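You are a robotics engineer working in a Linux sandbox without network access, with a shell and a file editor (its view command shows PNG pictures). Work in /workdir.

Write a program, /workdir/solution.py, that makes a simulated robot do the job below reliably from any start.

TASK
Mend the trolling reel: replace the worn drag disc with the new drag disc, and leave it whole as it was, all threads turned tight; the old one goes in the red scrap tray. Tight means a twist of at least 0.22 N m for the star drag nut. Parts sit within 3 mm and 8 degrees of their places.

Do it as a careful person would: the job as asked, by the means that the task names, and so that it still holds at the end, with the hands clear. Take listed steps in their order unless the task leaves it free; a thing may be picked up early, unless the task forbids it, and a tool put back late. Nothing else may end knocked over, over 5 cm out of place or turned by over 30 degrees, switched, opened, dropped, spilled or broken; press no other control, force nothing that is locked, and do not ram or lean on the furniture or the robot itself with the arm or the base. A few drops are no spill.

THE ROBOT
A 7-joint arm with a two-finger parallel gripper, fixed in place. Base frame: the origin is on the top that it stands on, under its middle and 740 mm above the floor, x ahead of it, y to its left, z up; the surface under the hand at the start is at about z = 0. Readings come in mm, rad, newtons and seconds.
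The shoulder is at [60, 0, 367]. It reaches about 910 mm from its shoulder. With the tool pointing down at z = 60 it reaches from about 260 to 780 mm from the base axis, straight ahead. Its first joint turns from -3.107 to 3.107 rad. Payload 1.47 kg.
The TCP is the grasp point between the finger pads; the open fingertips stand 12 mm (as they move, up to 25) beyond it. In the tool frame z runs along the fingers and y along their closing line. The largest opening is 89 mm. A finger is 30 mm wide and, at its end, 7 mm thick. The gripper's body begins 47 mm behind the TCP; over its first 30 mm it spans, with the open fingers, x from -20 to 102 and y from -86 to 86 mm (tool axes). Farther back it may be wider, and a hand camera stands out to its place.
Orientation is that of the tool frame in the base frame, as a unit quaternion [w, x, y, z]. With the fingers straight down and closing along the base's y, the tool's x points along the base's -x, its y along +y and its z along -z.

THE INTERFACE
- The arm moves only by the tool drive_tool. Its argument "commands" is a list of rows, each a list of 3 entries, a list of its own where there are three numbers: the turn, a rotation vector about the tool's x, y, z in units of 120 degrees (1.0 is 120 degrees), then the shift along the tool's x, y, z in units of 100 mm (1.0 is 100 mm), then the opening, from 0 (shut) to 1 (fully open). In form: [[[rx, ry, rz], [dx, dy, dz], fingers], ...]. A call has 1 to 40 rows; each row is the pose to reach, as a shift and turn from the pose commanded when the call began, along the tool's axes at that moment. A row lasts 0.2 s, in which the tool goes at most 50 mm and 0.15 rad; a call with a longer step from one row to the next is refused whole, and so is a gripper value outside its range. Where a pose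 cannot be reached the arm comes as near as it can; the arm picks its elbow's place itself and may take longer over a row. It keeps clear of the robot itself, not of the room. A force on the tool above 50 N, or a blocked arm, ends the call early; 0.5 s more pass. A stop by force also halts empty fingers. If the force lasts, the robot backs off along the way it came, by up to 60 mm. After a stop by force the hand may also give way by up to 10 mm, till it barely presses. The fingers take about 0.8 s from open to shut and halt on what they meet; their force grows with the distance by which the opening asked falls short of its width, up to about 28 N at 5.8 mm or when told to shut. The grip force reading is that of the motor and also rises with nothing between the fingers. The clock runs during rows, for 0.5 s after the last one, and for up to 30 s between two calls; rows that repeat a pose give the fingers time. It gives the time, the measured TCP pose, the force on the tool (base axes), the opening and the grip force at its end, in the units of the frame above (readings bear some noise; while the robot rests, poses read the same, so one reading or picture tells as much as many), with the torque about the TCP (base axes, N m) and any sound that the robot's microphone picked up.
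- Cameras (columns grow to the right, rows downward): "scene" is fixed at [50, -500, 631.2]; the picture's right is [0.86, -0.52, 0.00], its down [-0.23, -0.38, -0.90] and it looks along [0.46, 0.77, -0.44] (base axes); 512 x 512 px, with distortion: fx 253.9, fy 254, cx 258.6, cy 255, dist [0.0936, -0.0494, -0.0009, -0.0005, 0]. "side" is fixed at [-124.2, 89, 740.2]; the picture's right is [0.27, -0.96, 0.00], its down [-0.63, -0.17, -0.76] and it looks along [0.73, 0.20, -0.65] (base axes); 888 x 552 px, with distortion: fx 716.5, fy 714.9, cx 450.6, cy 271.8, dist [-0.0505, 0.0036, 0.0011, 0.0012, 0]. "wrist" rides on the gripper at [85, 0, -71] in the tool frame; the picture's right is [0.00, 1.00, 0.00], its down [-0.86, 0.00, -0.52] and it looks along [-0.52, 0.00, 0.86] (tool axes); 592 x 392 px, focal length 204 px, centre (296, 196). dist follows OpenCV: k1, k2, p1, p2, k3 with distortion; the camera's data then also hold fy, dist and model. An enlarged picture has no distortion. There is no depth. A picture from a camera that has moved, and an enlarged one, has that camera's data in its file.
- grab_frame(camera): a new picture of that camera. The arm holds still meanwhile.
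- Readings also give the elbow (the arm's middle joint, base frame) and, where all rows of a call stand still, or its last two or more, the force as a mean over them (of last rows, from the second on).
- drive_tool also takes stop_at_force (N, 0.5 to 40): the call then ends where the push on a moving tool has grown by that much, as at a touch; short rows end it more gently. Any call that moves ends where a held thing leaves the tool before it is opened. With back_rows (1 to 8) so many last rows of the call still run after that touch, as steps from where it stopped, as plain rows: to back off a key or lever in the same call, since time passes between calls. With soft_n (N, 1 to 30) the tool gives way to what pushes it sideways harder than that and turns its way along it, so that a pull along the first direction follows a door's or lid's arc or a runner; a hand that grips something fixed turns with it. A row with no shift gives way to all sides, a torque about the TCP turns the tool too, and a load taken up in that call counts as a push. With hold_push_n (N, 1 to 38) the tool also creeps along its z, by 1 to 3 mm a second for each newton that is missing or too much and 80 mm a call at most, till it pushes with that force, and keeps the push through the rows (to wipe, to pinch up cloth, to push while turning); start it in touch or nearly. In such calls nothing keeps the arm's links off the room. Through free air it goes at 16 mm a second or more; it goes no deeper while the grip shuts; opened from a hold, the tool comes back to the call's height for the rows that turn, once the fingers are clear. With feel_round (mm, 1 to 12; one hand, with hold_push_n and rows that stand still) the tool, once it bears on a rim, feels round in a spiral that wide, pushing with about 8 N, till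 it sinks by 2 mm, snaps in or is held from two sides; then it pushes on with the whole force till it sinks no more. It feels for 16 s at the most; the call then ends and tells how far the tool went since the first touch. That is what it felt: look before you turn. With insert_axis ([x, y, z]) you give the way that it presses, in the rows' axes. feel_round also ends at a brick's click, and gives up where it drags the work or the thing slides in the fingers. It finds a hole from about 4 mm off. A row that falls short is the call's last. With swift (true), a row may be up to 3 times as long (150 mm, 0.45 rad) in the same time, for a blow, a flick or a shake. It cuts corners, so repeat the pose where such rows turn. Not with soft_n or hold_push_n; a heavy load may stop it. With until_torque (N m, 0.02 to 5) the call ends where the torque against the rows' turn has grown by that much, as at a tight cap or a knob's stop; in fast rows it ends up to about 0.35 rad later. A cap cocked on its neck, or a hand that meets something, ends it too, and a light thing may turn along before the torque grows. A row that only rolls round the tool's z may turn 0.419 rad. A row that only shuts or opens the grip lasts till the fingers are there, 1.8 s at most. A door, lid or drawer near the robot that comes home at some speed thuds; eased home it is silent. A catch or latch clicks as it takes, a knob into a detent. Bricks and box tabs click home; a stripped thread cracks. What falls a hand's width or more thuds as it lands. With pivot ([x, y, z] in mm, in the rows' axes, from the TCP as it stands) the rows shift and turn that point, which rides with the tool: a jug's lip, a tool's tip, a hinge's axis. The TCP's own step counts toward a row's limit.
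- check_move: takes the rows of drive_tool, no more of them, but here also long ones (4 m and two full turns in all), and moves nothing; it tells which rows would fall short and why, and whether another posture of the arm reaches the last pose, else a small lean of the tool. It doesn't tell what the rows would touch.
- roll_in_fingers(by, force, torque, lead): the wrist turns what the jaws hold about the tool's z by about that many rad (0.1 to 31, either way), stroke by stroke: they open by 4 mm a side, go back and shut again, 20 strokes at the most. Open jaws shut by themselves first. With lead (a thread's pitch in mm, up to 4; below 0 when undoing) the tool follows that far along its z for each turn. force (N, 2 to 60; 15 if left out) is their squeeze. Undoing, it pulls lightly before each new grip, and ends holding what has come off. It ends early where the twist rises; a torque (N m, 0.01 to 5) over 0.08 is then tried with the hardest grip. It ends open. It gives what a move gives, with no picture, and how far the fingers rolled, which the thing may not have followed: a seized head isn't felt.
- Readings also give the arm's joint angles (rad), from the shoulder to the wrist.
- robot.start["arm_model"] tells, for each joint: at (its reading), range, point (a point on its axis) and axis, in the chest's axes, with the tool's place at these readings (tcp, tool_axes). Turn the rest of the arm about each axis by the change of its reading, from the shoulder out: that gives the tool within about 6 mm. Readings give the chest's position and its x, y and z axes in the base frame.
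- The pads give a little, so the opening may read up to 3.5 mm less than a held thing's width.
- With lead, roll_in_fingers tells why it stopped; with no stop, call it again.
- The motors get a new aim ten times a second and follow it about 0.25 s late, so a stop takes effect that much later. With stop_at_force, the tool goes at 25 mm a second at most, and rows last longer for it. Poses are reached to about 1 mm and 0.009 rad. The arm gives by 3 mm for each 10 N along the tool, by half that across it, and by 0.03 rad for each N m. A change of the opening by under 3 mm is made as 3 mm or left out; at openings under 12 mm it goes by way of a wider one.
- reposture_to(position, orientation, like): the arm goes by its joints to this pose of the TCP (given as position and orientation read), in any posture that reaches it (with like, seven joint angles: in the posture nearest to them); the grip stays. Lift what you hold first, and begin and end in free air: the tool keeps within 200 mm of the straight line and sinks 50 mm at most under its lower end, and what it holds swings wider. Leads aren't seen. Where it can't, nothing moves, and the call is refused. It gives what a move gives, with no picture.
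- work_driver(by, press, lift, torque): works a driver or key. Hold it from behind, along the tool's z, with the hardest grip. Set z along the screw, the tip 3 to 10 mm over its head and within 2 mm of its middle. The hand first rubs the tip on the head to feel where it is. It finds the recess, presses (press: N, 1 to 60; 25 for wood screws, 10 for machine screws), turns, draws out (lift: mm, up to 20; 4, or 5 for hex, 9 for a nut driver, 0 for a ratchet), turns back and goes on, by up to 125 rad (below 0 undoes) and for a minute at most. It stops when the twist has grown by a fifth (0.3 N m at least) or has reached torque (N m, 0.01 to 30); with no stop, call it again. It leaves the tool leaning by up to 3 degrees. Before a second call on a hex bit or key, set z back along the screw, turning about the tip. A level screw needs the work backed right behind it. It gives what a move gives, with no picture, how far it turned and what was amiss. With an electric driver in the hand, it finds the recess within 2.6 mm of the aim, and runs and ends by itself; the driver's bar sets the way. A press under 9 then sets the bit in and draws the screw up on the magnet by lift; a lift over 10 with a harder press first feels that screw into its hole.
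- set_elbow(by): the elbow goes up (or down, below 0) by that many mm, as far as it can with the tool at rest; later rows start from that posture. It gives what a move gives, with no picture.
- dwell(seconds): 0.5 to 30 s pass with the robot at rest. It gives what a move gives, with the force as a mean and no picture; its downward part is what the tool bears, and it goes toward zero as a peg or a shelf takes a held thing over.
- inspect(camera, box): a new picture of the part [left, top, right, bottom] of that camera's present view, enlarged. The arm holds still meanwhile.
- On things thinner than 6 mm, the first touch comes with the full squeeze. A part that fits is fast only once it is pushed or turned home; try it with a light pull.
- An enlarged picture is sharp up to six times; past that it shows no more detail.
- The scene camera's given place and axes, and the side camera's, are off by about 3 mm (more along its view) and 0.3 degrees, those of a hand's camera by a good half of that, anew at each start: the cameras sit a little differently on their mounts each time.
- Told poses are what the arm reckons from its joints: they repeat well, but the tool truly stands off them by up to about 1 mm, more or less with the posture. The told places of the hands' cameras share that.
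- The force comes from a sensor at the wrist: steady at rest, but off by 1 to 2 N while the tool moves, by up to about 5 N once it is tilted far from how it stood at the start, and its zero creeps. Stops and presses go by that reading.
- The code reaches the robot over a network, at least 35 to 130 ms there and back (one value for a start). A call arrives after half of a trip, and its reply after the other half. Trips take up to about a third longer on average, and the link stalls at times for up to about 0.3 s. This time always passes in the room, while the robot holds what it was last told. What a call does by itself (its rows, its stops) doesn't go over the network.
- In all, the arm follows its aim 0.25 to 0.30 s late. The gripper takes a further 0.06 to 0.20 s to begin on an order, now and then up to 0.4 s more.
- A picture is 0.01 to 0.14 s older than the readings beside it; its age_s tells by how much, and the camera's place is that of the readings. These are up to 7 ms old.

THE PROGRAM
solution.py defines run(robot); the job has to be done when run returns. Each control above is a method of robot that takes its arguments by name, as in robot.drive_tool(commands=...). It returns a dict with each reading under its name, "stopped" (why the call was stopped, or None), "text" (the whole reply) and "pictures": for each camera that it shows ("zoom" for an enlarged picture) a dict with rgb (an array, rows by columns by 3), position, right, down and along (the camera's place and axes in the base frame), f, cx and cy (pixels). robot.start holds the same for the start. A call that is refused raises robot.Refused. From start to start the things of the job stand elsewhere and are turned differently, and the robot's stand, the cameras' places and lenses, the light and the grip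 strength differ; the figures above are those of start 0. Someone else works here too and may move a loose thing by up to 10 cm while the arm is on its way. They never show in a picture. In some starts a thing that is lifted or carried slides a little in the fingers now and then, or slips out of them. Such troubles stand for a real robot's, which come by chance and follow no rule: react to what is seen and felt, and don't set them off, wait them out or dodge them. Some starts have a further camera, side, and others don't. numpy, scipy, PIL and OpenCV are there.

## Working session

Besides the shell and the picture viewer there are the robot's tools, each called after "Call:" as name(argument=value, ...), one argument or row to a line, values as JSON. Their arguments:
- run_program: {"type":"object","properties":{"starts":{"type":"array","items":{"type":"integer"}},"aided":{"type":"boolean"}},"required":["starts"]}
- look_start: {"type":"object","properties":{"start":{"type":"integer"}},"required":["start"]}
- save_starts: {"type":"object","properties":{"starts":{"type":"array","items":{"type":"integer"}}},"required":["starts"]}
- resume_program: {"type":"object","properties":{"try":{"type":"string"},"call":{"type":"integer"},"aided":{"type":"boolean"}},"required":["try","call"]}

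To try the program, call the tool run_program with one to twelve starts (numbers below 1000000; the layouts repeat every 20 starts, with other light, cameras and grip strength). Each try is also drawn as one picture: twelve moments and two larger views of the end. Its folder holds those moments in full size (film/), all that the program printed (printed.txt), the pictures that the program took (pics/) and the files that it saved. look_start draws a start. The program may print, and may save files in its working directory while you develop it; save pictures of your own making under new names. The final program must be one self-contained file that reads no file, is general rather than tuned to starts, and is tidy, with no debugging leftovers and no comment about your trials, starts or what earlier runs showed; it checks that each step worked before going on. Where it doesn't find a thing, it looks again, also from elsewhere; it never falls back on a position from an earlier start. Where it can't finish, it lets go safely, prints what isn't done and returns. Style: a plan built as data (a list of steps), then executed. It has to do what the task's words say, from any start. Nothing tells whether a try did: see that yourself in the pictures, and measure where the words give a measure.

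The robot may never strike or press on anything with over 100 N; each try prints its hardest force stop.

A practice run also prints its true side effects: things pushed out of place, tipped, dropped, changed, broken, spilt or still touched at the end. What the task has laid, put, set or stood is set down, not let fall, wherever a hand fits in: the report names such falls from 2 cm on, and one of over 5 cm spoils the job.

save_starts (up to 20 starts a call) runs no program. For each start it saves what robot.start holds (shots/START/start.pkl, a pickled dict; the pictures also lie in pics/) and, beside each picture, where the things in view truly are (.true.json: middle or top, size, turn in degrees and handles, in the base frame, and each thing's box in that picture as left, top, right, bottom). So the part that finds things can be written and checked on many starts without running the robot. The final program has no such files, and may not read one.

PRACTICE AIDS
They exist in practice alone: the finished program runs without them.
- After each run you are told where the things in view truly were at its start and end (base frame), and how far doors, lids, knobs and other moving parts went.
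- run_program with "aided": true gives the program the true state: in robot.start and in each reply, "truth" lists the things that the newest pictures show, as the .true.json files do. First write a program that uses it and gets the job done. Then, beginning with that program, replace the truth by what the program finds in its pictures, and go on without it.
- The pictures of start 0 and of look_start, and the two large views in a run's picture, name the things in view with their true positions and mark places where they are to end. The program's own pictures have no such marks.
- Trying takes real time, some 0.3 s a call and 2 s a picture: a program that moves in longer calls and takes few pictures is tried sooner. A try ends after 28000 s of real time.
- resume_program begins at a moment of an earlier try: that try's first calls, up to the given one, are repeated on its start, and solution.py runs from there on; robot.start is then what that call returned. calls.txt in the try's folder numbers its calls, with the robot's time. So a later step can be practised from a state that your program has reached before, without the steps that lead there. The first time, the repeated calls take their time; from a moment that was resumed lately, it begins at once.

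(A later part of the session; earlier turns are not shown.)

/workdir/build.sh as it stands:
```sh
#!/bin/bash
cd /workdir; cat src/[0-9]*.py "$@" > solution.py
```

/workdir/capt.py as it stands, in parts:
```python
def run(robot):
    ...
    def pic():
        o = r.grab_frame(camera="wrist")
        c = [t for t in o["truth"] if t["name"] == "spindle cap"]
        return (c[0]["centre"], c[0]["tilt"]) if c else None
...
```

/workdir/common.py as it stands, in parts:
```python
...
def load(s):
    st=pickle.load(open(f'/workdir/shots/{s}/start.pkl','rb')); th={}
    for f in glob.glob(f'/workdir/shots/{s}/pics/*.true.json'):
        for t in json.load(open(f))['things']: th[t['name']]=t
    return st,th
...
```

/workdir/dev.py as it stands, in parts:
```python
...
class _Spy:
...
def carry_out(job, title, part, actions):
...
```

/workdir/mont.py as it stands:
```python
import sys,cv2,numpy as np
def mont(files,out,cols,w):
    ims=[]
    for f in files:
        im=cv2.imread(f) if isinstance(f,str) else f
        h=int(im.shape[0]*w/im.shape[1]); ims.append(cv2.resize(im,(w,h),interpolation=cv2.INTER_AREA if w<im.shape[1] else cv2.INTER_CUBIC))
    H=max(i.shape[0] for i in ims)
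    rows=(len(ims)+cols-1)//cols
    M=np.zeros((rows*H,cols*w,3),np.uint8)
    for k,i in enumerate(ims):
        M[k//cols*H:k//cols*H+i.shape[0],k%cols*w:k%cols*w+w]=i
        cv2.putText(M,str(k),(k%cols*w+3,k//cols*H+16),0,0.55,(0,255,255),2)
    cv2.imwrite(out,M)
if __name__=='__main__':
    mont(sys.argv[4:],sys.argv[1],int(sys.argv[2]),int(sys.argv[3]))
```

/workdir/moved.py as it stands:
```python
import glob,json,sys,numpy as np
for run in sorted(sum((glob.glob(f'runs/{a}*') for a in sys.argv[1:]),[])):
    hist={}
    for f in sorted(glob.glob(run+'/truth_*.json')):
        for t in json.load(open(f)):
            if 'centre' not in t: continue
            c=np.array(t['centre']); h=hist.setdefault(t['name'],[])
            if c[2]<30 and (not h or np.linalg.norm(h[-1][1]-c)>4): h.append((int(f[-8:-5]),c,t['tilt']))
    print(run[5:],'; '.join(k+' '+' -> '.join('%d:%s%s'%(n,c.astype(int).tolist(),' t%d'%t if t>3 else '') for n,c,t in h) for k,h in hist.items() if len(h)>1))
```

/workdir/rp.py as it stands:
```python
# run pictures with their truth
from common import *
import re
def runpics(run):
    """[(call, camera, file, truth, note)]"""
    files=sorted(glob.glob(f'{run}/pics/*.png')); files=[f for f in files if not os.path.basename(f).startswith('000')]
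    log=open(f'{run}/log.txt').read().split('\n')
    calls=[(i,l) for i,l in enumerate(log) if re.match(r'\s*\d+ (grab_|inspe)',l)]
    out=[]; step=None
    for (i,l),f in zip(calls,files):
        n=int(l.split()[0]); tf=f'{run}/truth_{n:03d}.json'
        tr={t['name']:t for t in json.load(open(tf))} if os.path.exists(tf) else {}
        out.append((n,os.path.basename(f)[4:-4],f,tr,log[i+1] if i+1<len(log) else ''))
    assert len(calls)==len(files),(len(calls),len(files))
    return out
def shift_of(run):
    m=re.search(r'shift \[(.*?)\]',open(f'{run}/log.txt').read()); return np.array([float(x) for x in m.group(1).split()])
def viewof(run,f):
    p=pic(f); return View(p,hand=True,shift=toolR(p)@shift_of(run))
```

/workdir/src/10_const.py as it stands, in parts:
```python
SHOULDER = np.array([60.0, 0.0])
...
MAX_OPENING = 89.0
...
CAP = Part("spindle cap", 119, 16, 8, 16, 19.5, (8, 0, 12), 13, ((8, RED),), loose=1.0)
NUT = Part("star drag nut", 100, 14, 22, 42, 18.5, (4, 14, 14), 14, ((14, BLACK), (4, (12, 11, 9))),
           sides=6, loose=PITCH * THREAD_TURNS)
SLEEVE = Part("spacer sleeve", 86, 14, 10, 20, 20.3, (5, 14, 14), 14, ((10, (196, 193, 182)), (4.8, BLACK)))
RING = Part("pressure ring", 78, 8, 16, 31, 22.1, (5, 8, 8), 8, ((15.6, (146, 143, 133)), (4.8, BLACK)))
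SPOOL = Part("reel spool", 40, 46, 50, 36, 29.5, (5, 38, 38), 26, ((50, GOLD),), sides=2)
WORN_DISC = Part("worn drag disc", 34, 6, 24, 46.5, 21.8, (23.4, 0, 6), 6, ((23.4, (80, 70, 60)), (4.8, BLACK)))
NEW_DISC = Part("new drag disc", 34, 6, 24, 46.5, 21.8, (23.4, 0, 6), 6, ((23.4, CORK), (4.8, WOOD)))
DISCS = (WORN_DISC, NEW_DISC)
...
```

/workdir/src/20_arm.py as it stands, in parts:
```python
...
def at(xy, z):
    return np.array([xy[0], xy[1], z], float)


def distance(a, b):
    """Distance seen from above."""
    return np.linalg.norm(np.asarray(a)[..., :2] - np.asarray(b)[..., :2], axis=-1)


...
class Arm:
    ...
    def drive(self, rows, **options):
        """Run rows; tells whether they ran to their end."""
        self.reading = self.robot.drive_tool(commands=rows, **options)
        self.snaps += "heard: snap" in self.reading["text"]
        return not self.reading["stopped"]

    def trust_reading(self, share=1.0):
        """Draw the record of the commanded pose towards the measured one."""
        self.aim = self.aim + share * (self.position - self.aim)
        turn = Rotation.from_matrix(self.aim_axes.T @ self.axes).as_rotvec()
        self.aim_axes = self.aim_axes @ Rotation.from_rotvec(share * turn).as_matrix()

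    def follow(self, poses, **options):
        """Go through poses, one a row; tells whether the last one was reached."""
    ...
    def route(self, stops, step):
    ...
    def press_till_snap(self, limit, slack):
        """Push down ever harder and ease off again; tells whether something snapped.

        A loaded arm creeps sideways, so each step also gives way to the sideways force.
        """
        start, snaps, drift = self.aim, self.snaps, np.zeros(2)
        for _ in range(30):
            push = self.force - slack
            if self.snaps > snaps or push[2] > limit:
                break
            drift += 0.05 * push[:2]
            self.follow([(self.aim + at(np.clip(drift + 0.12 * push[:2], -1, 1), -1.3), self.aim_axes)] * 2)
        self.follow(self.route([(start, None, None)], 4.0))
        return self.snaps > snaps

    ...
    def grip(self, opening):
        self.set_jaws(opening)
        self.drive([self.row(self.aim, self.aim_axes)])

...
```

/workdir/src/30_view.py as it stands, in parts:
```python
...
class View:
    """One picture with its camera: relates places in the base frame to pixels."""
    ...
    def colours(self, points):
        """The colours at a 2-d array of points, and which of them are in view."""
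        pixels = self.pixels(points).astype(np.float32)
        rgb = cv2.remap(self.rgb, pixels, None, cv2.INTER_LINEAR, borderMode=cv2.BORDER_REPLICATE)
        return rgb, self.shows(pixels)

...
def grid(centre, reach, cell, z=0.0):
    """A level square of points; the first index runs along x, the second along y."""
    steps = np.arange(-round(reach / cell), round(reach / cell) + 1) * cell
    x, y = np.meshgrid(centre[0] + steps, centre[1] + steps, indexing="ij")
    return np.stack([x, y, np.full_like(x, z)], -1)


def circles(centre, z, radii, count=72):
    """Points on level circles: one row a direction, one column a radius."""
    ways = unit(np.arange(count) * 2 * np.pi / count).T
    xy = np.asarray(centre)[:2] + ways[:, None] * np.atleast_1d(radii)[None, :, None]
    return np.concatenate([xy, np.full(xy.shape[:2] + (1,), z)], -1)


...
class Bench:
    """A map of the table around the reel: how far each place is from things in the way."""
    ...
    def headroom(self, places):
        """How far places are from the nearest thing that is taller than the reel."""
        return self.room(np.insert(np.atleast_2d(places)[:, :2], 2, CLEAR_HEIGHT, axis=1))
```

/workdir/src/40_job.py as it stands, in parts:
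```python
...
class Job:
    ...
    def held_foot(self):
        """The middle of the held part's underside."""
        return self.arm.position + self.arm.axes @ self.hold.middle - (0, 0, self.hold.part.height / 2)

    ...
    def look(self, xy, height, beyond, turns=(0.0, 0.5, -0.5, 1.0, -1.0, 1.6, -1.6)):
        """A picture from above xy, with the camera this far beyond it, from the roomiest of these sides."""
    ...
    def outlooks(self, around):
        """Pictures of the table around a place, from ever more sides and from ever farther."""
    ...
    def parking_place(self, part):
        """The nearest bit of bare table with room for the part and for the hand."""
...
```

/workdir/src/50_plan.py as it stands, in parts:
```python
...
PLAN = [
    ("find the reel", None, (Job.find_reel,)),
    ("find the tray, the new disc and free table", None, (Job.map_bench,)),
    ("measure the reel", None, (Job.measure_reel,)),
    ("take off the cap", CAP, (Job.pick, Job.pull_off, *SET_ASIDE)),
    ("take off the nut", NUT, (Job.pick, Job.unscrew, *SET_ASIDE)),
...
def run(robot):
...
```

```bash
cd /workdir && for d in $(ls -d runs/03[01]_*); do echo $d; grep -A40 "stop_at=3" $d/log.txt | cut -c1-200 | sed 's/ j3,7 [-0-9. ]*//; s/stopped in row.*//' ; done
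```

```text
runs/030_start46
  18 drive11 stop_at=3 t575 p[101.6,506.6,160.0] F[0.2,-0.4,0.1] Tz0.00 w0.0| 
  19 drive2  t576 p[101.6,506.7,160.0] F[0.0,-1.0,2.2] Tz0.00 w0.0
  20 drive2  t577 p[101.5,506.6,159.9] F[0.9,-1.0,3.8] Tz-0.01 w0.0
  21 drive2  t578 p[101.6,506.6,159.8] F[0.2,-1.6,7.3] Tz-0.01 w0.0
  22 drive2  t579 p[101.6,506.7,159.7] F[0.2,-2.4,8.9] Tz-0.01 w0.0
  23 drive2  t580 p[101.7,506.8,159.7] F[0.2,-3.8,11.0] Tz-0.02 w0.0
  24 drive2  t581 p[101.8,506.8,159.7] F[-0.6,-3.2,12.7] Tz-0.02 w0.0
  25 drive2  t582 p[101.7,506.8,159.6] F[-0.2,-4.1,15.8] Tz-0.02 w0.0
  26 drive2  t583 p[101.6,506.5,159.6] F[0.2,-2.5,16.7] Tz-0.01 w0.0
  27 drive2  t584 p[101.8,506.3,159.5] F[-0.4,-1.5,17.8] Tz-0.01 w0.0
  28 drive2  t585 p[101.8,506.2,159.5] F[-0.7,-0.7,20.4] Tz-0.01 w0.0
  29 drive2  t586 p[101.7,506.1,159.5] F[0.4,-0.4,21.7] Tz-0.01 w0.0
  30 drive2  t587 p[101.8,505.8,159.4] F[0.1,-0.3,22.9] Tz-0.01 w0.0
  31 drive2  t588 p[101.7,505.4,159.2] F[0.6,-0.8,24.2] Tz-0.01 w0.0
  32 drive2  t589 p[101.9,505.4,158.5] F[0.0,0.6,24.7] Tz-0.01 w0.0| heard: snap
  33 drive7  t591 p[101.6,506.2,159.6] F[0.4,-0.3,-0.5] Tz-0.01 w0.0
  34 drive2  t592 p[101.2,506.4,172.8] F[0.2,0.0,-0.5] Tz-0.01 w0.0
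== move the hand clear
  35 drive7  t594 p[101.4,506.1,299.9] F[0.4,-0.1,-0.4] Tz0.00 w0.0
  36 drive2  t595 p[101.4,506.1,299.8] F[0.4,0.0,-0.1] Tz0.00 w0.0
runs/031_start50
  18 drive11 stop_at=3 t530 p[285.4,570.1,160.2] F[-0.3,0.2,0.2] Tz0.00 w0.0| 
  19 drive2  t531 p[286.4,570.3,159.9] F[-1.0,0.6,1.9] Tz0.00 w0.0
  20 drive2  t532 p[286.4,570.5,159.8] F[-1.3,-0.5,3.9] Tz-0.01 w0.0
  21 drive2  t533 p[286.4,570.7,159.7] F[-1.4,-0.7,6.5] Tz0.00 w0.0
  22 drive2  t534 p[286.2,570.8,159.7] F[-1.0,-1.6,8.1] Tz0.00 w0.0
  23 drive2  t535 p[286.4,570.8,160.1] F[-2.1,-2.3,9.5] Tz0.00 w0.0
  24 drive2  t536 p[286.2,570.7,160.0] F[-1.3,-1.7,10.4] Tz0.00 w0.0
  25 drive2  t537 p[286.2,570.8,159.9] F[-1.7,-3.2,13.5] Tz0.00 w0.0
  26 drive2  t538 p[286.2,570.7,159.9] F[-1.5,-2.3,14.3] Tz0.00 w0.0
  27 drive2  t539 p[286.1,570.5,159.9] F[-1.1,-1.4,15.0] Tz-0.01 w0.0
  28 drive2  t540 p[286.0,570.4,159.9] F[-0.5,-0.8,16.9] Tz0.00 w0.0
  29 drive2  t541 p[285.9,570.4,159.8] F[-0.7,-1.2,18.4] Tz0.00 w0.0
  30 drive2  t542 p[285.9,570.3,159.8] F[-0.4,-0.4,19.3] Tz-0.01 w0.0
  31 drive2  t543 p[285.4,570.1,159.7] F[-0.2,0.3,20.5] Tz-0.01 w0.0
  32 drive2  t544 p[285.3,569.7,159.6] F[-0.5,0.4,22.7] Tz-0.01 w0.0
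  33 drive2  t545 p[285.4,569.6,159.5] F[-0.7,0.3,24.1] Tz-0.01 w0.0
  34 drive2  t546 p[285.4,569.8,158.7] F[0.1,0.7,23.9] Tz0.01 w0.0| heard: snap
  35 drive7  t548 p[285.6,569.5,159.5] F[-0.3,0.0,-0.3] Tz0.00 w0.0
  36 drive2  t549 p[285.6,569.8,173.7] F[-0.7,0.3,-0.7] Tz-0.01 w0.0
== move the hand clear
  37 drive7  t551 p[285.4,569.7,299.6] F[-0.3,0.2,-0.3] Tz-0.01 w0.0
  38 drive2  t552 p[285.4,569.7,299.4] F[-0.6,0.2,-0.4] Tz-0.01 w0.0
```

```bash
cd /workdir && sed -i 's/drift += 0.05 \* push/drift += 0.07 * push/; s/drift + 0.12 \* push/drift + 0.15 * push/; s/for _ in range(30):/for _ in range(40):/' src/20_arm.py && for d in runs/02[0-4]_*; do n=$(grep -c "left the tool" $d/log.txt); m=$(grep -E "slipped|shut on|not go|sticks" $d/printed.txt | sed 's/.*: the //; s/ slipped.*/-slip/; s/fingers shut on.*the /miss:/; s/ does not.*/-nogo/' | awk '{print $NF}' | tr '\n' ' '); [ -n "$m" ] && echo "$d left=$n $m"; done; python moved.py 024; grep -h -B1 "left the tool" runs/02[0-4]_*/log.txt | cut -c1-150 | sed 's/ j3,7 [-0-9. ]*//'
```

```text
runs/020_start0 left=1 spool-slip nut nut nut 
runs/020_start10 left=1 spool-slip nut-nogo nut-nogo nut-nogo nut-nogo 
runs/020_start19 left=0 nut-nogo sticks sticks 
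runs/020_start3 left=0 nut-nogo nut-nogo nut-nogo nut-nogo 
runs/020_start5 left=0 nut-nogo sticks sticks 
runs/020_start6 left=0 nut-nogo nut-nogo nut-nogo nut-nogo 
runs/021_start12 left=1 spool-slip 
runs/021_start2 left=0 nut 
runs/021_start4 left=1 ring-slip 
runs/021_start7 left=0 nut 
runs/022_start16 left=1 ring-slip 
runs/022_start17 left=1 spool-slip sleeve 
runs/023_start20 left=0 ring-slip disc-slip disc-slip disc disc disc disc disc disc 
runs/023_start21 left=0 ring-slip disc-slip disc-slip disc disc disc disc disc disc 
runs/023_start22 left=0 cap-slip sleeve-slip sleeve sticks sticks sticks 
runs/023_start23 left=2 cap-slip cap-slip cap-slip ring-slip disc-slip disc-slip disc disc disc disc disc disc 
runs/023_start24 left=0 cap-slip nut-slip ring-slip disc-slip disc-slip disc disc disc disc disc disc 
runs/023_start25 left=0 nut-slip disc-slip ring-slip nut-slip cap-slip cap-nogo cap-nogo cap-nogo cap-nogo cap-nogo cap-nogo 
runs/024_start43 left=2 spool-slip spool-slip nut-nogo 
024_start40 bulk line spool 128:[940, 540, 27] -> 182:[-180, 540, 27]
024_start41 
024_start42 
024_start43 reel spool 128:[29, -459, 23] -> 157:[26, -464, 23] -> 187:[28, -458, 23]; star drag nut 128:[101, -362, 7] -> 243:[90, -364, 7]; bulk line spool 128:[540, -890, 27] -> 209:[540, 230, 27]
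024_start44 
024_start45 
024_start46 
024_start47 
024_start48 
024_start49 bulk line spool 129:[890, 490, 27] -> 155:[-230, 490, 27]
024_start50 
024_start51 
 164 drive3 sf=10 t318 p[555.0,95.9,67.8] F[-0.1,0.1,-2.4] Tz0.00 w36.1
 165 drive15  t320 p[554.4,95.6,193.5] F[-0.4,-0.4,-0.4] Tz0.00 w0.0| stopped in row 4: the held thing left the tool; the commanded pose
--
 159 drive3 sf=10 t307 p[101.0,378.1,67.8] F[-0.1,0.2,-0.3] Tz-0.01 w30.4
 160 drive15  t308 p[101.2,377.9,69.8] F[-0.1,0.1,0.1] Tz0.00 w6.0| stopped in row 1: the held thing left the tool; the commanded pose
--
 164 drive3 stop_at=10 t335 p[434.0,6.1,66.4] F[0.5,0.0,-1.7] Tz-0.01 w36.0
 165 drive16  t337 p[432.9,5.4,196.2] F[0.5,-0.1,0.3] Tz0.01 w0.0| stopped in row 5: the held thing left the tool; the commanded pose i
--
   HEADING -4 (bearing -4)
 112 drive11  t226 p[385.2,5.9,170.8] F[-0.2,0.4,-0.2] Tz-0.01 w0.0| heard: thud / stopped in row 6: the held thing left the tool; the 
--
   HEADING 44 (bearing 74)
 111 drive12  t217 p[153.3,332.4,53.5] F[0.1,0.1,0.1] Tz0.00 w0.0| stopped in row 12: the held thing left the tool; the commanded pose 
--
 163 drive1  t334 p[514.9,75.8,52.5] F[-0.6,-0.5,1.4] Tz0.04 w36.0
 164 drive3 stop_at=10 t335 p[515.2,75.8,67.3] F[-0.2,-0.2,0.2] Tz0.00 w0.0| stopped in row 3: the held thing left the tool; the command
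--
   HEADING -79 (bearing -79) [-7.   0.  19.5]
  36 drive18  t81 p[142.7,-431.4,172.0] F[0.2,-1.4,0.4] Tz0.00 w0.0| heard: thud / stopped in row 14: the held thing left the tool; th
--
  47 drive1  t98 p[123.9,-382.0,26.3] F[0.2,-1.3,0.4] Tz0.00 w16.5
  48 drive30 stop_at=10 t105 p[124.4,-381.8,167.3] F[0.2,-0.8,0.1] Tz-0.01 w0.0| heard: thud / stopped in row 29: the held thing left 
--
 154 drive3 stop_at=10 t313 p[28.6,-459.1,67.1] F[-0.1,-0.3,-1.7] Tz0.01 w36.0
 155 drive16  t314 p[29.3,-458.8,177.2] F[0.2,-0.3,-0.4] Tz0.01 w0.0| stopped in row 4: the held thing left the tool; the commanded po
--
 166 drive1  t330 p[26.0,-465.0,50.7] F[-0.2,-0.2,0.0] Tz-0.01 w36.0
 167 drive30 stop_at=10 t333 p[26.2,-464.5,101.4] F[-0.1,0.1,-0.2] Tz0.01 w0.0| stopped in row 11: the held thing left the tool; the c
```

```bash
cd /workdir && cat > crops.py <<'E'
from rp import *
from mont import mont
def crops(run, name, cond=lambda t: True, r=45, maxn=4, zmax=260):
    out=[]
    for n,cam,f,tr,nx in runpics(run):
        t=tr.get(name)
        if cam!='wrist' or not t or not cond(t): continue
        v=viewof(run,f); c=np.array(t['centre'])
        if v.origin[2]>zmax or np.linalg.norm(v.origin[:2]-c[:2])>70: continue
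        pts=grid(c,r,r/80,c[2]+t['size'][2]/2*0.9); rgb,sh=v.colours(pts)
        im=np.ascontiguousarray(np.clip(rgb,0,255).astype(np.uint8)[...,::-1])
        cv2.putText(im,"%s c%d t%d"%(run[-2:],n,t['tilt']),(30,150),0,0.42,(255,255,255),1)
        out.append(im)
    return out[:maxn]
if __name__=='__main__':
    ims=[]
    for s in (20,21,23,24,25):
        ims+=crops(f'runs/023_start{s}','new drag disc',lambda t:t['centre'][2]<12,maxn=2)
    for s in (20,21,23,24,25):
        ims+=crops(f'runs/023_start{s}','worn drag disc',lambda t:t['centre'][2]<5,maxn=1)
    for s in (22,23,25):
        ims+=crops(f'runs/023_start{s}','spindle cap',lambda t:t['centre'][2]<12 and t['tilt']>10,r=22,maxn=4)
    ims+=crops(f'runs/023_start25','spindle cap',lambda t:t['centre'][2]<12 and t['tilt']<10,r=22,maxn=1)
    print(len(ims)); mont(ims,'v/m.png',6,161)
E
cat common.py | head -30; python crops.py
```

```text
import glob,os,pickle,json,time
exec(''.join(open(f).read() for f in sorted(glob.glob('/workdir/src/[0-9]*.py'))))
from mont import mont
np.set_printoptions(suppress=True,precision=2)
def load(s):
    st=pickle.load(open(f'/workdir/shots/{s}/start.pkl','rb')); th={}
    for f in glob.glob(f'/workdir/shots/{s}/pics/*.true.json'):
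        for t in json.load(open(f))['things']: th[t['name']]=t
    return st,th
def pic(f):
    d=json.load(open(f[:-4]+'.json')); d['rgb']=cv2.imread(f)[...,::-1].copy(); return d
def survey(s):
    d=pickle.load(open(glob.glob(f'/workdir/runs/01[89]_start{s}/**/survey.pkl',recursive=True)[0],'rb')); th={}
    for o in [d['start']]+d['shots']:
        for t in o.get('truth',[]): th[t['name']]=t
    return d,th
def toolR(p):
    x=-0.857*np.array(p['down'])-0.515*np.array(p['along']); y=np.array(p['right']); return np.stack([x,y,np.cross(x,y)],1)
21
```

View /workdir/v/m.png

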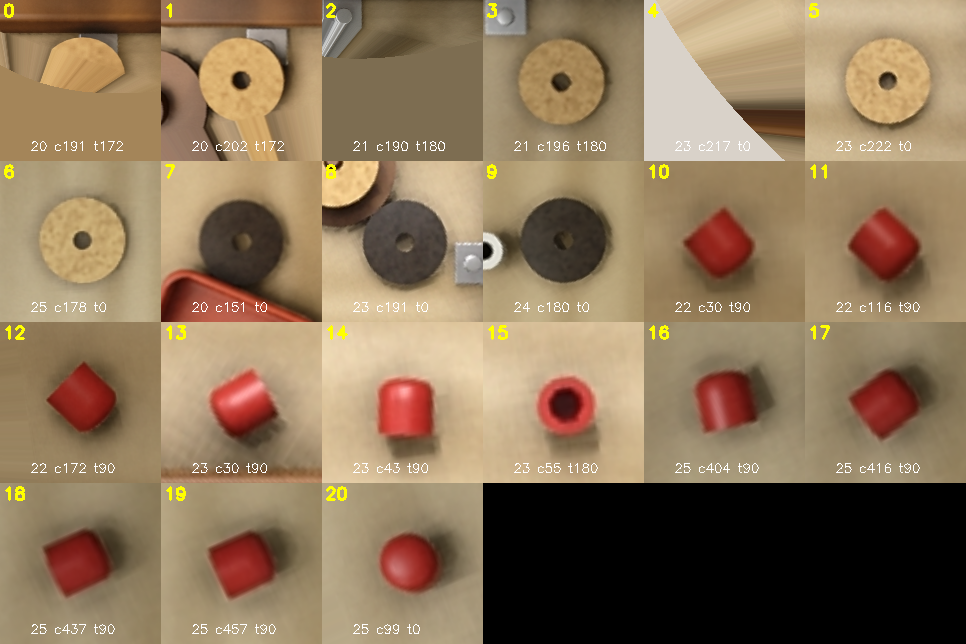

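```bash
cd /workdir && cat > scatter.py <<'E'


def run(robot):
    import pickle, itertools
    r = _Spy(robot)
    job = Job(r); arm = job.arm
    for step in PLAN[:3]:
        carry_out(job, *step)
    rng = np.random.default_rng(int(abs(job.spindle[0] * 1e4)))
    drops = {}
    for part, acts in ((CAP, (Job.pick, Job.pull_off, Job.lift)), (NUT, (Job.pick, Job.unscrew, Job.lift)), (SLEEVE, (Job.pick, Job.lift)),
                       (RING, (Job.pick, Job.lift)), (SPOOL, (Job.pick, Job.lift, Job.park)), (WORN_DISC, (Job.pick, Job.lift)), (NEW_DISC, (Job.pick, Job.lift))):
        if not carry_out(job, "take " + part.name, part, acts) or part is SPOOL:
            continue
        goal = job.parking_place(part) if part not in DISCS else job.tray[0] if part is WORN_DISC else job.spindle
        goal = arm.aim[:2] + (goal - arm.aim[:2]) * (rng.uniform(0.4, 1.0) if part is not NEW_DISC else rng.uniform(0.2, 0.6))
        lean = arm.lean if part not in (CAP, SLEEVE) else rng.choice([0.0, -0.9])
        poses = arm.route([(at(arm.aim, job.cruise), None, None)], 40.0); arm.follow(poses)
        poses = arm.route([(at(goal, job.cruise), None, lean)], 40.0)
        rows = [arm.row(*p) for p in poses]
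        for row in rows[-4:]: row[2] = (part.width + 12) / MAX_OPENING
        arm.drive(rows); arm.trust_reading()
        drops[part.name] = job.held_foot[:2]
        job.hold = None; arm.grip(MAX_OPENING)
        if part is not NEW_DISC: job.bench.things[part.name] = (goal, part.radius, part.height)
    shots = []
    def hand_view():
        o = r.grab_frame(camera="wrist")
        v = View(o["pictures"]["wrist"], hand=True, shift=arm.axes @ job.camera_shift)
        d = dict(v.__dict__); d["rgb"] = v.rgb.astype(np.uint8)
        shots.append(dict(view=d, tag=tag, truth=o["truth"]))
        for t in o["truth"]: known[t["name"]] = t
        return v
    job.hand_view = hand_view
    known = {}
    for name, xy in drops.items():
        tag = ("wide", name)
        list(itertools.islice(job.outlooks(xy), 4))
    for name in drops:
        tag = ("close", name)
        if name in known:
            xy = np.array(known[name]["centre"][:2])
            if job.bench.headroom(xy)[0] > 40 and 260 < distance(xy, SHOULDER) < 740:
                job.look(xy + rng.normal(size=2) * 2, 165.0, 15.0)
        t = known.get(name)
        print(name.split()[0 if "disc" in name else -1], t and (int(distance(t["centre"], drops[name])), int(t["centre"][2]), t["tilt"]), end="; ")
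    pickle.dump(dict(shots=shots, known=known, drops=drops, bench=job.bench.__dict__, spindle=job.spindle, stand=job.stand, tray=job.tray,
                     spool=job.places[SPOOL].xy), open("scatter.pkl", "wb"))
E
./build.sh dev.py scatter.py; python -c "import solution"
```

```text
(no output)
```

Call:
run_program(
  starts=[52,53,54,55,56,57,58,59,60,62],
  aided=true,
)

```text
start 52: the program ran to its end; ended at 744 s after 349 calls; force stops 0; side effects: none; picture: runs/032_start52/film.png
truly, at the start (base frame, mm): new drag disc middle [512.0, 275.0, 17.0], turned -29.0 degrees; reel spool middle [330.0, 285.0, 63.0], turned 0.0 degrees; pressure ring middle [330.0, 285.0, 82.0], turned 0.0 degrees; spacer sleeve middle [330.0, 285.0, 93.0], turned 0.0 degrees; star drag nut middle [330.0, 285.0, 107.0], turned 0.0 degrees; spindle cap middle [330.0, 285.0, 127.0], turned 0.0 degrees; red scrap tray inside top [635.0, 281.0, 4.0], turned -8.0 degrees; leaflet middle [263.0, 494.0, 133.0], turned 3.0 degrees
truly, at the end (base frame, mm): new drag disc middle [463.0, 281.0, 7.0], turned -29.0 degrees; reel spool middle [330.0, 285.0, 63.0], turned 4.0 degrees; pressure ring middle [327.0, 246.0, 70.0], turned -29.0 degrees; spacer sleeve middle [355.0, 103.0, 7.0], turned 44.0 degrees; star drag nut middle [420.0, 110.0, 7.0], turned 145.0 degrees; spindle cap middle [283.0, 191.0, 8.0], turned 67.0 degrees; red scrap tray inside top [635.0, 281.0, 4.0], turned -8.0 degrees; peg stand middle [512.0, 275.0, 12.0], turned -29.0 degrees; red scrap tray middle [635.0, 281.0, 11.0], turned -8.0 degrees; leaflet middle [263.0, 494.0, 133.0], turned 3.0 degrees
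take reel spool: the fingers shut on 10 mm, not on the reel spool
take reel spool: the fingers shut on 10 mm, not on the reel spool
take reel spool: the reel spool is not to be seen
take reel spool: the reel spool is not to be seen
take reel spool: the reel spool is not to be seen
take reel spool: the reel spool is not to be seen
take reel spool: the reel spool is not to be seen
take worn drag disc: the fingers shut on 10 mm, not on the worn drag disc
take worn drag disc: the fingers shut on 0 mm, not on the worn drag disc
take worn drag disc: the fingers shut on 0 mm, not on the worn drag disc
cap (139, 8, 90); nut (122, 7, 180); sleeve (70, 7, 0); ring (49, 70, 180); worn None; new (23, 7, 9);

start 53: the program ran to its end; ended at 387 s after 192 calls; force stops 0; side effects: reel worn was dropped, not set down; picture: runs/032_start53/film.png
truly, at the start (base frame, mm): new drag disc middle [487.0, 164.0, 17.0], turned 36.0 degrees; reel spool middle [330.0, 235.0, 63.0], turned 0.0 degrees; pressure ring middle [330.0, 235.0, 82.0], turned 0.0 degrees; spacer sleeve middle [330.0, 235.0, 93.0], turned 0.0 degrees; star drag nut middle [330.0, 235.0, 107.0], turned 0.0 degrees; spindle cap middle [330.0, 235.0, 127.0], turned 0.0 degrees; red scrap tray inside top [709.0, 217.0, 4.0], turned 31.0 degrees; peg stand middle [487.0, 164.0, 12.0], turned 36.0 degrees
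truly, at the end (base frame, mm): new drag disc middle [458.0, 183.0, 10.0], turned 28.0 degrees; reel spool middle [433.0, 19.0, 29.0], turned 3.0 degrees; pressure ring middle [437.0, 58.0, 4.0], turned 111.0 degrees; spacer sleeve middle [434.0, 161.0, 7.0], turned -179.0 degrees; star drag nut middle [376.0, 55.0, 7.0], turned 106.0 degrees; spindle cap middle [448.0, 253.0, 8.0], turned 114.0 degrees; worn drag disc middle [483.0, 224.0, 3.0], turned -9.0 degrees; red scrap tray inside top [709.0, 217.0, 4.0], turned 31.0 degrees; peg stand middle [487.0, 164.0, 12.0], turned 36.0 degrees; leaflet middle [419.0, 447.0, 133.0], turned -8.0 degrees; red scrap tray middle [709.0, 217.0, 11.0], turned 31.0 degrees
cap (124, 8, 90); nut (65, 7, 180); sleeve (146, 7, 0); ring (79, 4, 0); worn (50, 3, 0); new (59, 10, 18);

start 54: the program ran to its end; ended at 408 s after 191 calls; force stops 0; side effects: reel worn was dropped, not set down; picture: runs/032_start54/film.png
truly, at the start (base frame, mm): new drag disc middle [551.0, -446.0, 17.0], turned -33.0 degrees; reel spool middle [435.0, -315.0, 63.0], turned -45.0 degrees; pressure ring middle [435.0, -315.0, 82.0], turned -45.0 degrees; spacer sleeve middle [435.0, -315.0, 93.0], turned -45.0 degrees; star drag nut middle [435.0, -315.0, 107.0], turned -45.0 degrees; spindle cap middle [435.0, -315.0, 127.0], turned -45.0 degrees; red scrap tray inside top [435.0, -517.0, 4.0], turned -78.0 degrees; leaflet middle [517.0, -77.0, 133.0], turned -39.0 degrees
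truly, at the end (base frame, mm): new drag disc middle [532.0, -430.0, 15.0], turned -38.0 degrees; reel spool middle [187.0, -290.0, 23.0], turned -66.0 degrees; pressure ring middle [157.0, -307.0, 30.0], turned -30.0 degrees; spacer sleeve middle [342.0, -232.0, 7.0], turned -77.0 degrees; star drag nut middle [462.0, -426.0, 7.0], turned -58.0 degrees; spindle cap middle [191.0, -160.0, 8.0], turned -64.0 degrees; worn drag disc middle [416.0, -418.0, 8.0], turned -50.0 degrees; red scrap tray inside top [435.0, -517.0, 4.0], turned -79.0 degrees; peg stand middle [551.0, -446.0, 12.0], turned -33.0 degrees; red scrap tray middle [435.0, -517.0, 11.0], turned -79.0 degrees; leaflet middle [517.0, -77.0, 133.0], turned -39.0 degrees
cap (281, 8, 0); nut (193, 7, 180); sleeve (59, 7, 180); ring (230, 30, 180); worn (20, 8, 11); new (18, 15, 31);

start 55: the program ran to its end; ended at 379 s after 179 calls; force stops 0; side effects: reel star on the floor; reel worn was dropped, not set down; picture: runs/032_start55/film.png
truly, at the start (base frame, mm): new drag disc middle [455.0, 239.0, 17.0], turned -21.0 degrees; reel spool middle [280.0, 285.0, 63.0], turned 0.0 degrees; pressure ring middle [280.0, 285.0, 82.0], turned 0.0 degrees; spacer sleeve middle [280.0, 285.0, 93.0], turned 0.0 degrees; star drag nut middle [280.0, 285.0, 107.0], turned 0.0 degrees; spindle cap middle [280.0, 285.0, 127.0], turned 0.0 degrees; red scrap tray inside top [623.0, 312.0, 4.0], turned -33.0 degrees; peg stand middle [455.0, 239.0, 12.0], turned -21.0 degrees
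truly, at the end (base frame, mm): 
cap None; nut None; sleeve None; ring None; worn None; new None;

start 56: the program ran to its end; ended at 395 s after 189 calls; force stops 0; side effects: reel worn was dropped, not set down; picture: runs/032_start56/film.png
truly, at the start (base frame, mm): new drag disc middle [493.0, 345.0, 17.0], turned 28.0 degrees; reel spool middle [330.0, 285.0, 63.0], turned 0.0 degrees; pressure ring middle [330.0, 285.0, 82.0], turned 0.0 degrees; spacer sleeve middle [330.0, 285.0, 93.0], turned 0.0 degrees; star drag nut middle [330.0, 285.0, 107.0], turned 0.0 degrees; spindle cap middle [330.0, 285.0, 127.0], turned 0.0 degrees; red scrap tray inside top [685.0, 317.0, 4.0], turned -22.0 degrees; leaflet middle [282.0, 555.0, 133.0], turned -2.0 degrees; peg stand middle [493.0, 345.0, 12.0], turned 28.0 degrees
truly, at the end (base frame, mm): new drag disc middle [445.0, 364.0, 6.0], turned -8.0 degrees; reel spool middle [522.0, 172.0, 23.0], turned 21.0 degrees; pressure ring middle [331.0, 196.0, 4.0], turned 0.0 degrees; spacer sleeve middle [363.0, -98.0, 7.0], turned -40.0 degrees; star drag nut middle [825.0, 15.0, 7.0], turned 37.0 degrees; spindle cap middle [391.0, -12.0, 8.0], turned 99.0 degrees; worn drag disc middle [541.0, 300.0, 3.0], turned -6.0 degrees; red scrap tray inside top [685.0, 317.0, 4.0], turned -22.0 degrees; peg stand middle [494.0, 345.0, 12.0], turned 28.0 degrees; leaflet middle [282.0, 555.0, 133.0], turned -2.0 degrees; red scrap tray middle [685.0, 317.0, 11.0], turned -22.0 degrees
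cap (161, 8, 90); nut (458, 7, 0); sleeve (299, 7, 0); ring (69, 4, 0); worn (19, 3, 0); new (57, 6, 172);

start 57: the program ran to its end; ended at 390 s after 191 calls; force stops 0; side effects: reel worn was dropped, not set down; picture: runs/032_start57/film.png
truly, at the start (base frame, mm): new drag disc middle [518.0, 211.0, 17.0], turned 4.0 degrees; reel spool middle [330.0, 285.0, 63.0], turned 0.0 degrees; pressure ring middle [330.0, 285.0, 82.0], turned 0.0 degrees; spacer sleeve middle [330.0, 285.0, 93.0], turned 0.0 degrees; star drag nut middle [330.0, 285.0, 107.0], turned 0.0 degrees; spindle cap middle [330.0, 285.0, 127.0], turned 0.0 degrees; red scrap tray inside top [639.0, 233.0, 4.0], turned -8.0 degrees
truly, at the end (base frame, mm): new drag disc middle [472.0, 228.0, 7.0], turned 126.0 degrees; reel spool middle [130.0, 366.0, 23.0], turned 79.0 degrees; pressure ring middle [402.0, 153.0, 4.0], turned -5.0 degrees; spacer sleeve middle [327.0, 147.0, 7.0], turned 2.0 degrees; star drag nut middle [292.0, 118.0, 7.0], turned -122.0 degrees; spindle cap middle [376.0, 119.0, 8.0], turned -19.0 degrees; worn drag disc middle [441.0, 267.0, 5.0], turned 4.0 degrees; red scrap tray inside top [639.0, 233.0, 4.0], turned -8.0 degrees; peg stand middle [518.0, 211.0, 12.0], turned 5.0 degrees; red scrap tray middle [639.0, 233.0, 11.0], turned -8.0 degrees; leaflet middle [423.0, 511.0, 133.0], turned -13.0 degrees
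cap (94, 8, 90); nut (95, 7, 180); sleeve (21, 7, 180); ring (50, 4, 180); worn (70, 5, 5); new (11, 7, 171);

start 58: the program ran to its end; ended at 385 s after 185 calls; force stops 0; side effects: reel cap on the floor; reel worn was dropped, not set down; picture: runs/032_start58/film.png
truly, at the start (base frame, mm): new drag disc middle [567.0, 274.0, 17.0], turned 8.0 degrees; reel spool middle [380.0, 285.0, 63.0], turned 0.0 degrees; pressure ring middle [380.0, 285.0, 82.0], turned 0.0 degrees; spacer sleeve middle [380.0, 285.0, 93.0], turned 0.0 degrees; star drag nut middle [380.0, 285.0, 107.0], turned 0.0 degrees; spindle cap middle [380.0, 285.0, 127.0], turned 0.0 degrees; red scrap tray inside top [702.0, 189.0, 4.0], turned 29.0 degrees; peg stand middle [567.0, 274.0, 12.0], turned 8.0 degrees; leaflet middle [354.0, 538.0, 133.0], turned 4.0 degrees
truly, at the end (base frame, mm): new drag disc middle [529.0, 271.0, 8.0], turned 31.0 degrees; reel spool middle [548.0, 142.0, 23.0], turned 16.0 degrees; pressure ring middle [548.0, 142.0, 42.0], turned 18.0 degrees; spacer sleeve middle [223.0, 166.0, 9.0], turned -32.0 degrees; star drag nut middle [216.0, 68.0, 7.0], turned -82.0 degrees; spindle cap middle [1052.0, -248.0, -732.0], turned -31.0 degrees; worn drag disc middle [589.0, 255.0, 11.0], turned -38.0 degrees; red scrap tray inside top [702.0, 189.0, 4.0], turned 29.0 degrees; peg stand middle [567.0, 275.0, 12.0], turned 8.0 degrees; red scrap tray middle [702.0, 189.0, 11.0], turned 29.0 degrees; leaflet middle [354.0, 538.0, 133.0], turned 4.0 degrees
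cap (777, -732, 180); nut (136, 7, 0); sleeve (216, 9, 90); ring (137, 42, 0); worn (44, 11, 20); new (65, 8, 12);

start 59: the program ran to its end; ended at 374 s after 180 calls; force stops 0; side effects: reel worn was dropped, not set down; picture: runs/032_start59/film.png
truly, at the start (base frame, mm): new drag disc middle [425.0, 168.0, 17.0], turned 36.0 degrees; reel spool middle [280.0, 235.0, 63.0], turned 0.0 degrees; pressure ring middle [280.0, 235.0, 82.0], turned 0.0 degrees; spacer sleeve middle [280.0, 235.0, 93.0], turned 0.0 degrees; star drag nut middle [280.0, 235.0, 107.0], turned 0.0 degrees; spindle cap middle [280.0, 235.0, 127.0], turned 0.0 degrees; red scrap tray inside top [644.0, 207.0, 4.0], turned -3.0 degrees; peg stand middle [425.0, 168.0, 12.0], turned 36.0 degrees; leaflet middle [341.0, 455.0, 133.0], turned -1.0 degrees; red scrap tray middle [644.0, 207.0, 11.0], turned -3.0 degrees
truly, at the end (base frame, mm): 
cap None; nut None; sleeve None; ring None; worn None; new None;

start 60: the program ran to its end; ended at 389 s after 188 calls; force stops 0; side effects: reel star on the floor; reel worn was dropped, not set down; picture: runs/032_start60/film.png
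truly, at the start (base frame, mm): new drag disc middle [502.0, 216.0, 17.0], turned -30.0 degrees; reel spool middle [380.0, 285.0, 63.0], turned 0.0 degrees; pressure ring middle [380.0, 285.0, 82.0], turned 0.0 degrees; spacer sleeve middle [380.0, 285.0, 93.0], turned 0.0 degrees; star drag nut middle [380.0, 285.0, 107.0], turned 0.0 degrees; spindle cap middle [380.0, 285.0, 127.0], turned 0.0 degrees; red scrap tray inside top [692.0, 269.0, 4.0], turned -23.0 degrees; leaflet middle [480.0, 503.0, 133.0], turned -16.0 degrees
truly, at the end (base frame, mm): new drag disc middle [406.0, 270.0, 33.0], turned 133.0 degrees; reel spool middle [508.0, 78.0, 23.0], turned 11.0 degrees; pressure ring middle [537.0, 51.0, 30.0], turned 10.0 degrees; spacer sleeve middle [294.0, 137.0, 9.0], turned 151.0 degrees; star drag nut middle [444.0, -250.0, -733.0], turned 78.0 degrees; spindle cap middle [273.0, 148.0, 9.0], turned -113.0 degrees; worn drag disc middle [662.0, 268.0, 7.0], turned -9.0 degrees; red scrap tray inside top [692.0, 269.0, 4.0], turned -23.0 degrees; peg stand middle [502.0, 216.0, 12.0], turned -30.0 degrees; leaflet middle [480.0, 503.0, 133.0], turned -16.0 degrees; red scrap tray middle [692.0, 269.0, 11.0], turned -23.0 degrees
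cap (82, 9, 128); nut (410, -733, 180); sleeve (102, 9, 90); ring (172, 30, 0); worn (6, 7, 0); new (38, 33, 164);

start 62: the program ran to its end; ended at 402 s after 185 calls; force stops 0; side effects: reel worn was dropped, not set down; picture: runs/032_start62/film.png
truly, at the start (base frame, mm): new drag disc middle [274.0, -542.0, 17.0], turned -85.0 degrees; reel spool middle [285.0, -330.0, 63.0], turned -90.0 degrees; pressure ring middle [285.0, -330.0, 82.0], turned -90.0 degrees; spacer sleeve middle [285.0, -330.0, 93.0], turned -90.0 degrees; star drag nut middle [285.0, -330.0, 107.0], turned -90.0 degrees; spindle cap middle [285.0, -330.0, 127.0], turned -90.0 degrees; red scrap tray inside top [214.0, -694.0, 4.0], turned -76.0 degrees; leaflet middle [507.0, -312.0, 133.0], turned -79.0 degrees; peg stand middle [274.0, -542.0, 12.0], turned -85.0 degrees
truly, at the end (base frame, mm): 
take reel spool: the table is not clear there
cap None; nut None; sleeve None; ring None; worn None; new None;
```

```bash
cd /workdir && for s in 24 25; do grep -o "nut \[[^;]*" runs/023_start$s/log.txt | awk '{print $2,$4}' | uniq | tr '\n' ' '; echo; done; cat > sc.py <<'E'
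from common import *
PARTS={p.name:p for p in (CAP,NUT,SLEEVE,RING,SPOOL,WORN_DISC,NEW_DISC)}
def scatter(s):
    d=pickle.load(open(f'/workdir/runs/032_start{s}/scatter.pkl','rb'))
    for sh in d['shots']:
        v=View.__new__(View); v.__dict__.update(sh['view']); v.rgb=v.rgb.astype(np.float32); sh['v']=v
    b=Bench.__new__(Bench); b.__dict__.update(d['bench']); d['b']=b
    return d
SS=[52,53,54,56,57,58,60]
if __name__=='__main__':
    ims=[]
    for s in SS:
        d=scatter(s)
        for name in ('spindle cap','star drag nut','spacer sleeve','pressure ring','worn drag disc','new drag disc'):
            sh=[x for x in d['shots'] if x['tag']==('close',name)]
            im=np.zeros((141,141,3),np.uint8)
            if sh:
                t=d['known'][name]; c=np.array(t['centre']); r=PARTS[name].radius*1.3+14
                rgb,_=sh[0]['v'].colours(grid(c,r,r/70,c[2]+3)); im=np.ascontiguousarray(np.clip(rgb,0,255).astype(np.uint8)[...,::-1])
                cv2.putText(im,"%d z%d t%d"%(s,c[2],t['tilt']),(30,135),0,0.42,(255,255,255),1)
            ims.append(im)
    mont(ims,'v/m.png',6,141)
E
python sc.py
```

```text
[330,185,107] t0 [356,30,7] t0 [357. foot [362,0,7] t0 
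[380,285,107] t0 [325,100,7] t0 [325.1 foot [421,100,7] t0 [420.3 foot [434,192,7] t0 [433.2 foot [422,100,7] t0 [421.4 foot [380,285,107] t0 
```

View /workdir/v/m.png

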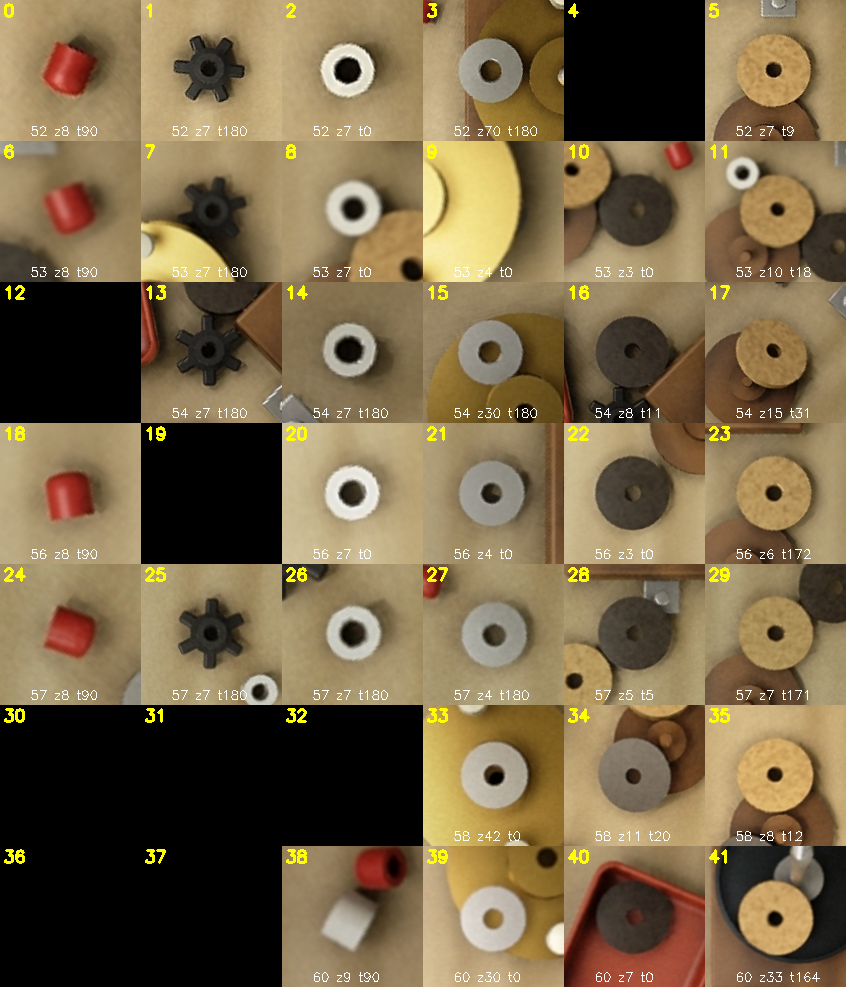

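```bash
cd /workdir && cat > ds.py <<'E'
# dataset of wrist pictures with truth
from sc import *
from rp import runpics, viewof
def build():
    out=[]
    for s in SS:
        d=scatter(s)
        for sh in d['shots']:
            out.append(dict(run='032_%d'%s,view=sh['view'],truth=dict(d['known']),spindle=d['spindle'],bench=d['bench']))
    for run in sorted(glob.glob('runs/02[34]_*')):
        st=sorted(glob.glob(run+'/state_*.pkl'))
        st=pickle.load(open(st[0],'rb')); k=0
        for n,cam,f,tr,nx in runpics(run):
            if cam!='wrist' or n<20 or not tr: continue
            k+=1
            if '023' in run and (k%2 or k>60): continue
            v=viewof(run,f); dd=dict(v.__dict__); dd['rgb']=v.rgb.astype(np.uint8)
            out.append(dict(run=run[5:]+'_c%d'%n,view=dd,truth=tr,spindle=st['spindle'],bench=st['bench']))
    pickle.dump(out,open('v/ds.pkl','wb')); print(len(out))
def dataset():
    D=pickle.load(open('/workdir/v/ds.pkl','rb'))
    for x in D:
        v=View.__new__(View); v.__dict__.update(x['view']); v.rgb=v.rgb.astype(np.float32); x['v']=v
        b=Bench.__new__(Bench); b.__dict__.update(x['bench']); x['b']=b
    return D
if __name__=='__main__':
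    build()
    D=dataset(); import collections
    S=collections.defaultdict(list)
    for x in D:
        v=x['v']; 
        pts=grid(v.origin,200,8.0); rgb,sh=v.colours(pts); ref=np.median(np.log(rgb[sh]+15),0)
        for name,p in PARTS.items():
            t=x['truth'].get(name)
            if not t or t['centre'][2]>30 or 25<t['tilt']<155: continue
            c=np.array(t['centre']); off=distance(c,v.origin)/(v.origin[2]-c[2])
            if off>0.7: continue
            r={CAP:4,NUT:9,SLEEVE:7.5,RING:10,SPOOL:28}.get(p,14)
            rgb,sh=v.colours(circles(c,c[2]-p.height/2+p.face,[r],24))
            if not sh.all(): continue
            m=np.median(np.log(rgb[:,0]+15),0)-ref
            S[name].append([m.mean(),m[0]-m[1],m[1]-m[2]])
        S['table'].append([ref.mean(),ref[0]-ref[1],ref[1]-ref[2]])
    for k,a in S.items():
        q=np.percentile(a,[3,50,97],axis=0); print(k,len(a),'L',q[:,0],'RG',q[:,1],'GB',q[:,2])
E
python ds.py; nproc
```

```text
424
star drag nut 179 L [-1.34 -0.92  0.18] RG [-0.14 -0.09 -0.02] GB [-0.24 -0.2  -0.04]
spacer sleeve 140 L [0.2  0.37 0.53] RG [-0.13 -0.11 -0.08] GB [-0.26 -0.22 -0.15]
new drag disc 178 L [-0.13 -0.01  0.08] RG [0.03 0.07 0.11] GB [0.11 0.14 0.17]
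table 424 L [4.86 5.07 5.22] RG [0.08 0.12 0.17] GB [0.2  0.28 0.35]
pressure ring 147 L [-0.47  0.15  0.52] RG [-0.15 -0.11 -0.04] GB [-0.29 -0.22  0.34]
reel spool 96 L [-0.66  0.01  0.44] RG [-0.13 -0.    0.1 ] GB [-0.14  0.24  0.5 ]
worn drag disc 132 L [-1.08 -0.82 -0.2 ] RG [-0.09 -0.01  0.05] GB [-0.22 -0.13 -0.05]
spindle cap 94 L [-0.89 -0.6   0.2 ] RG [-0.05  0.88  1.03] GB [-0.2  -0.11 -0.03]
2
```

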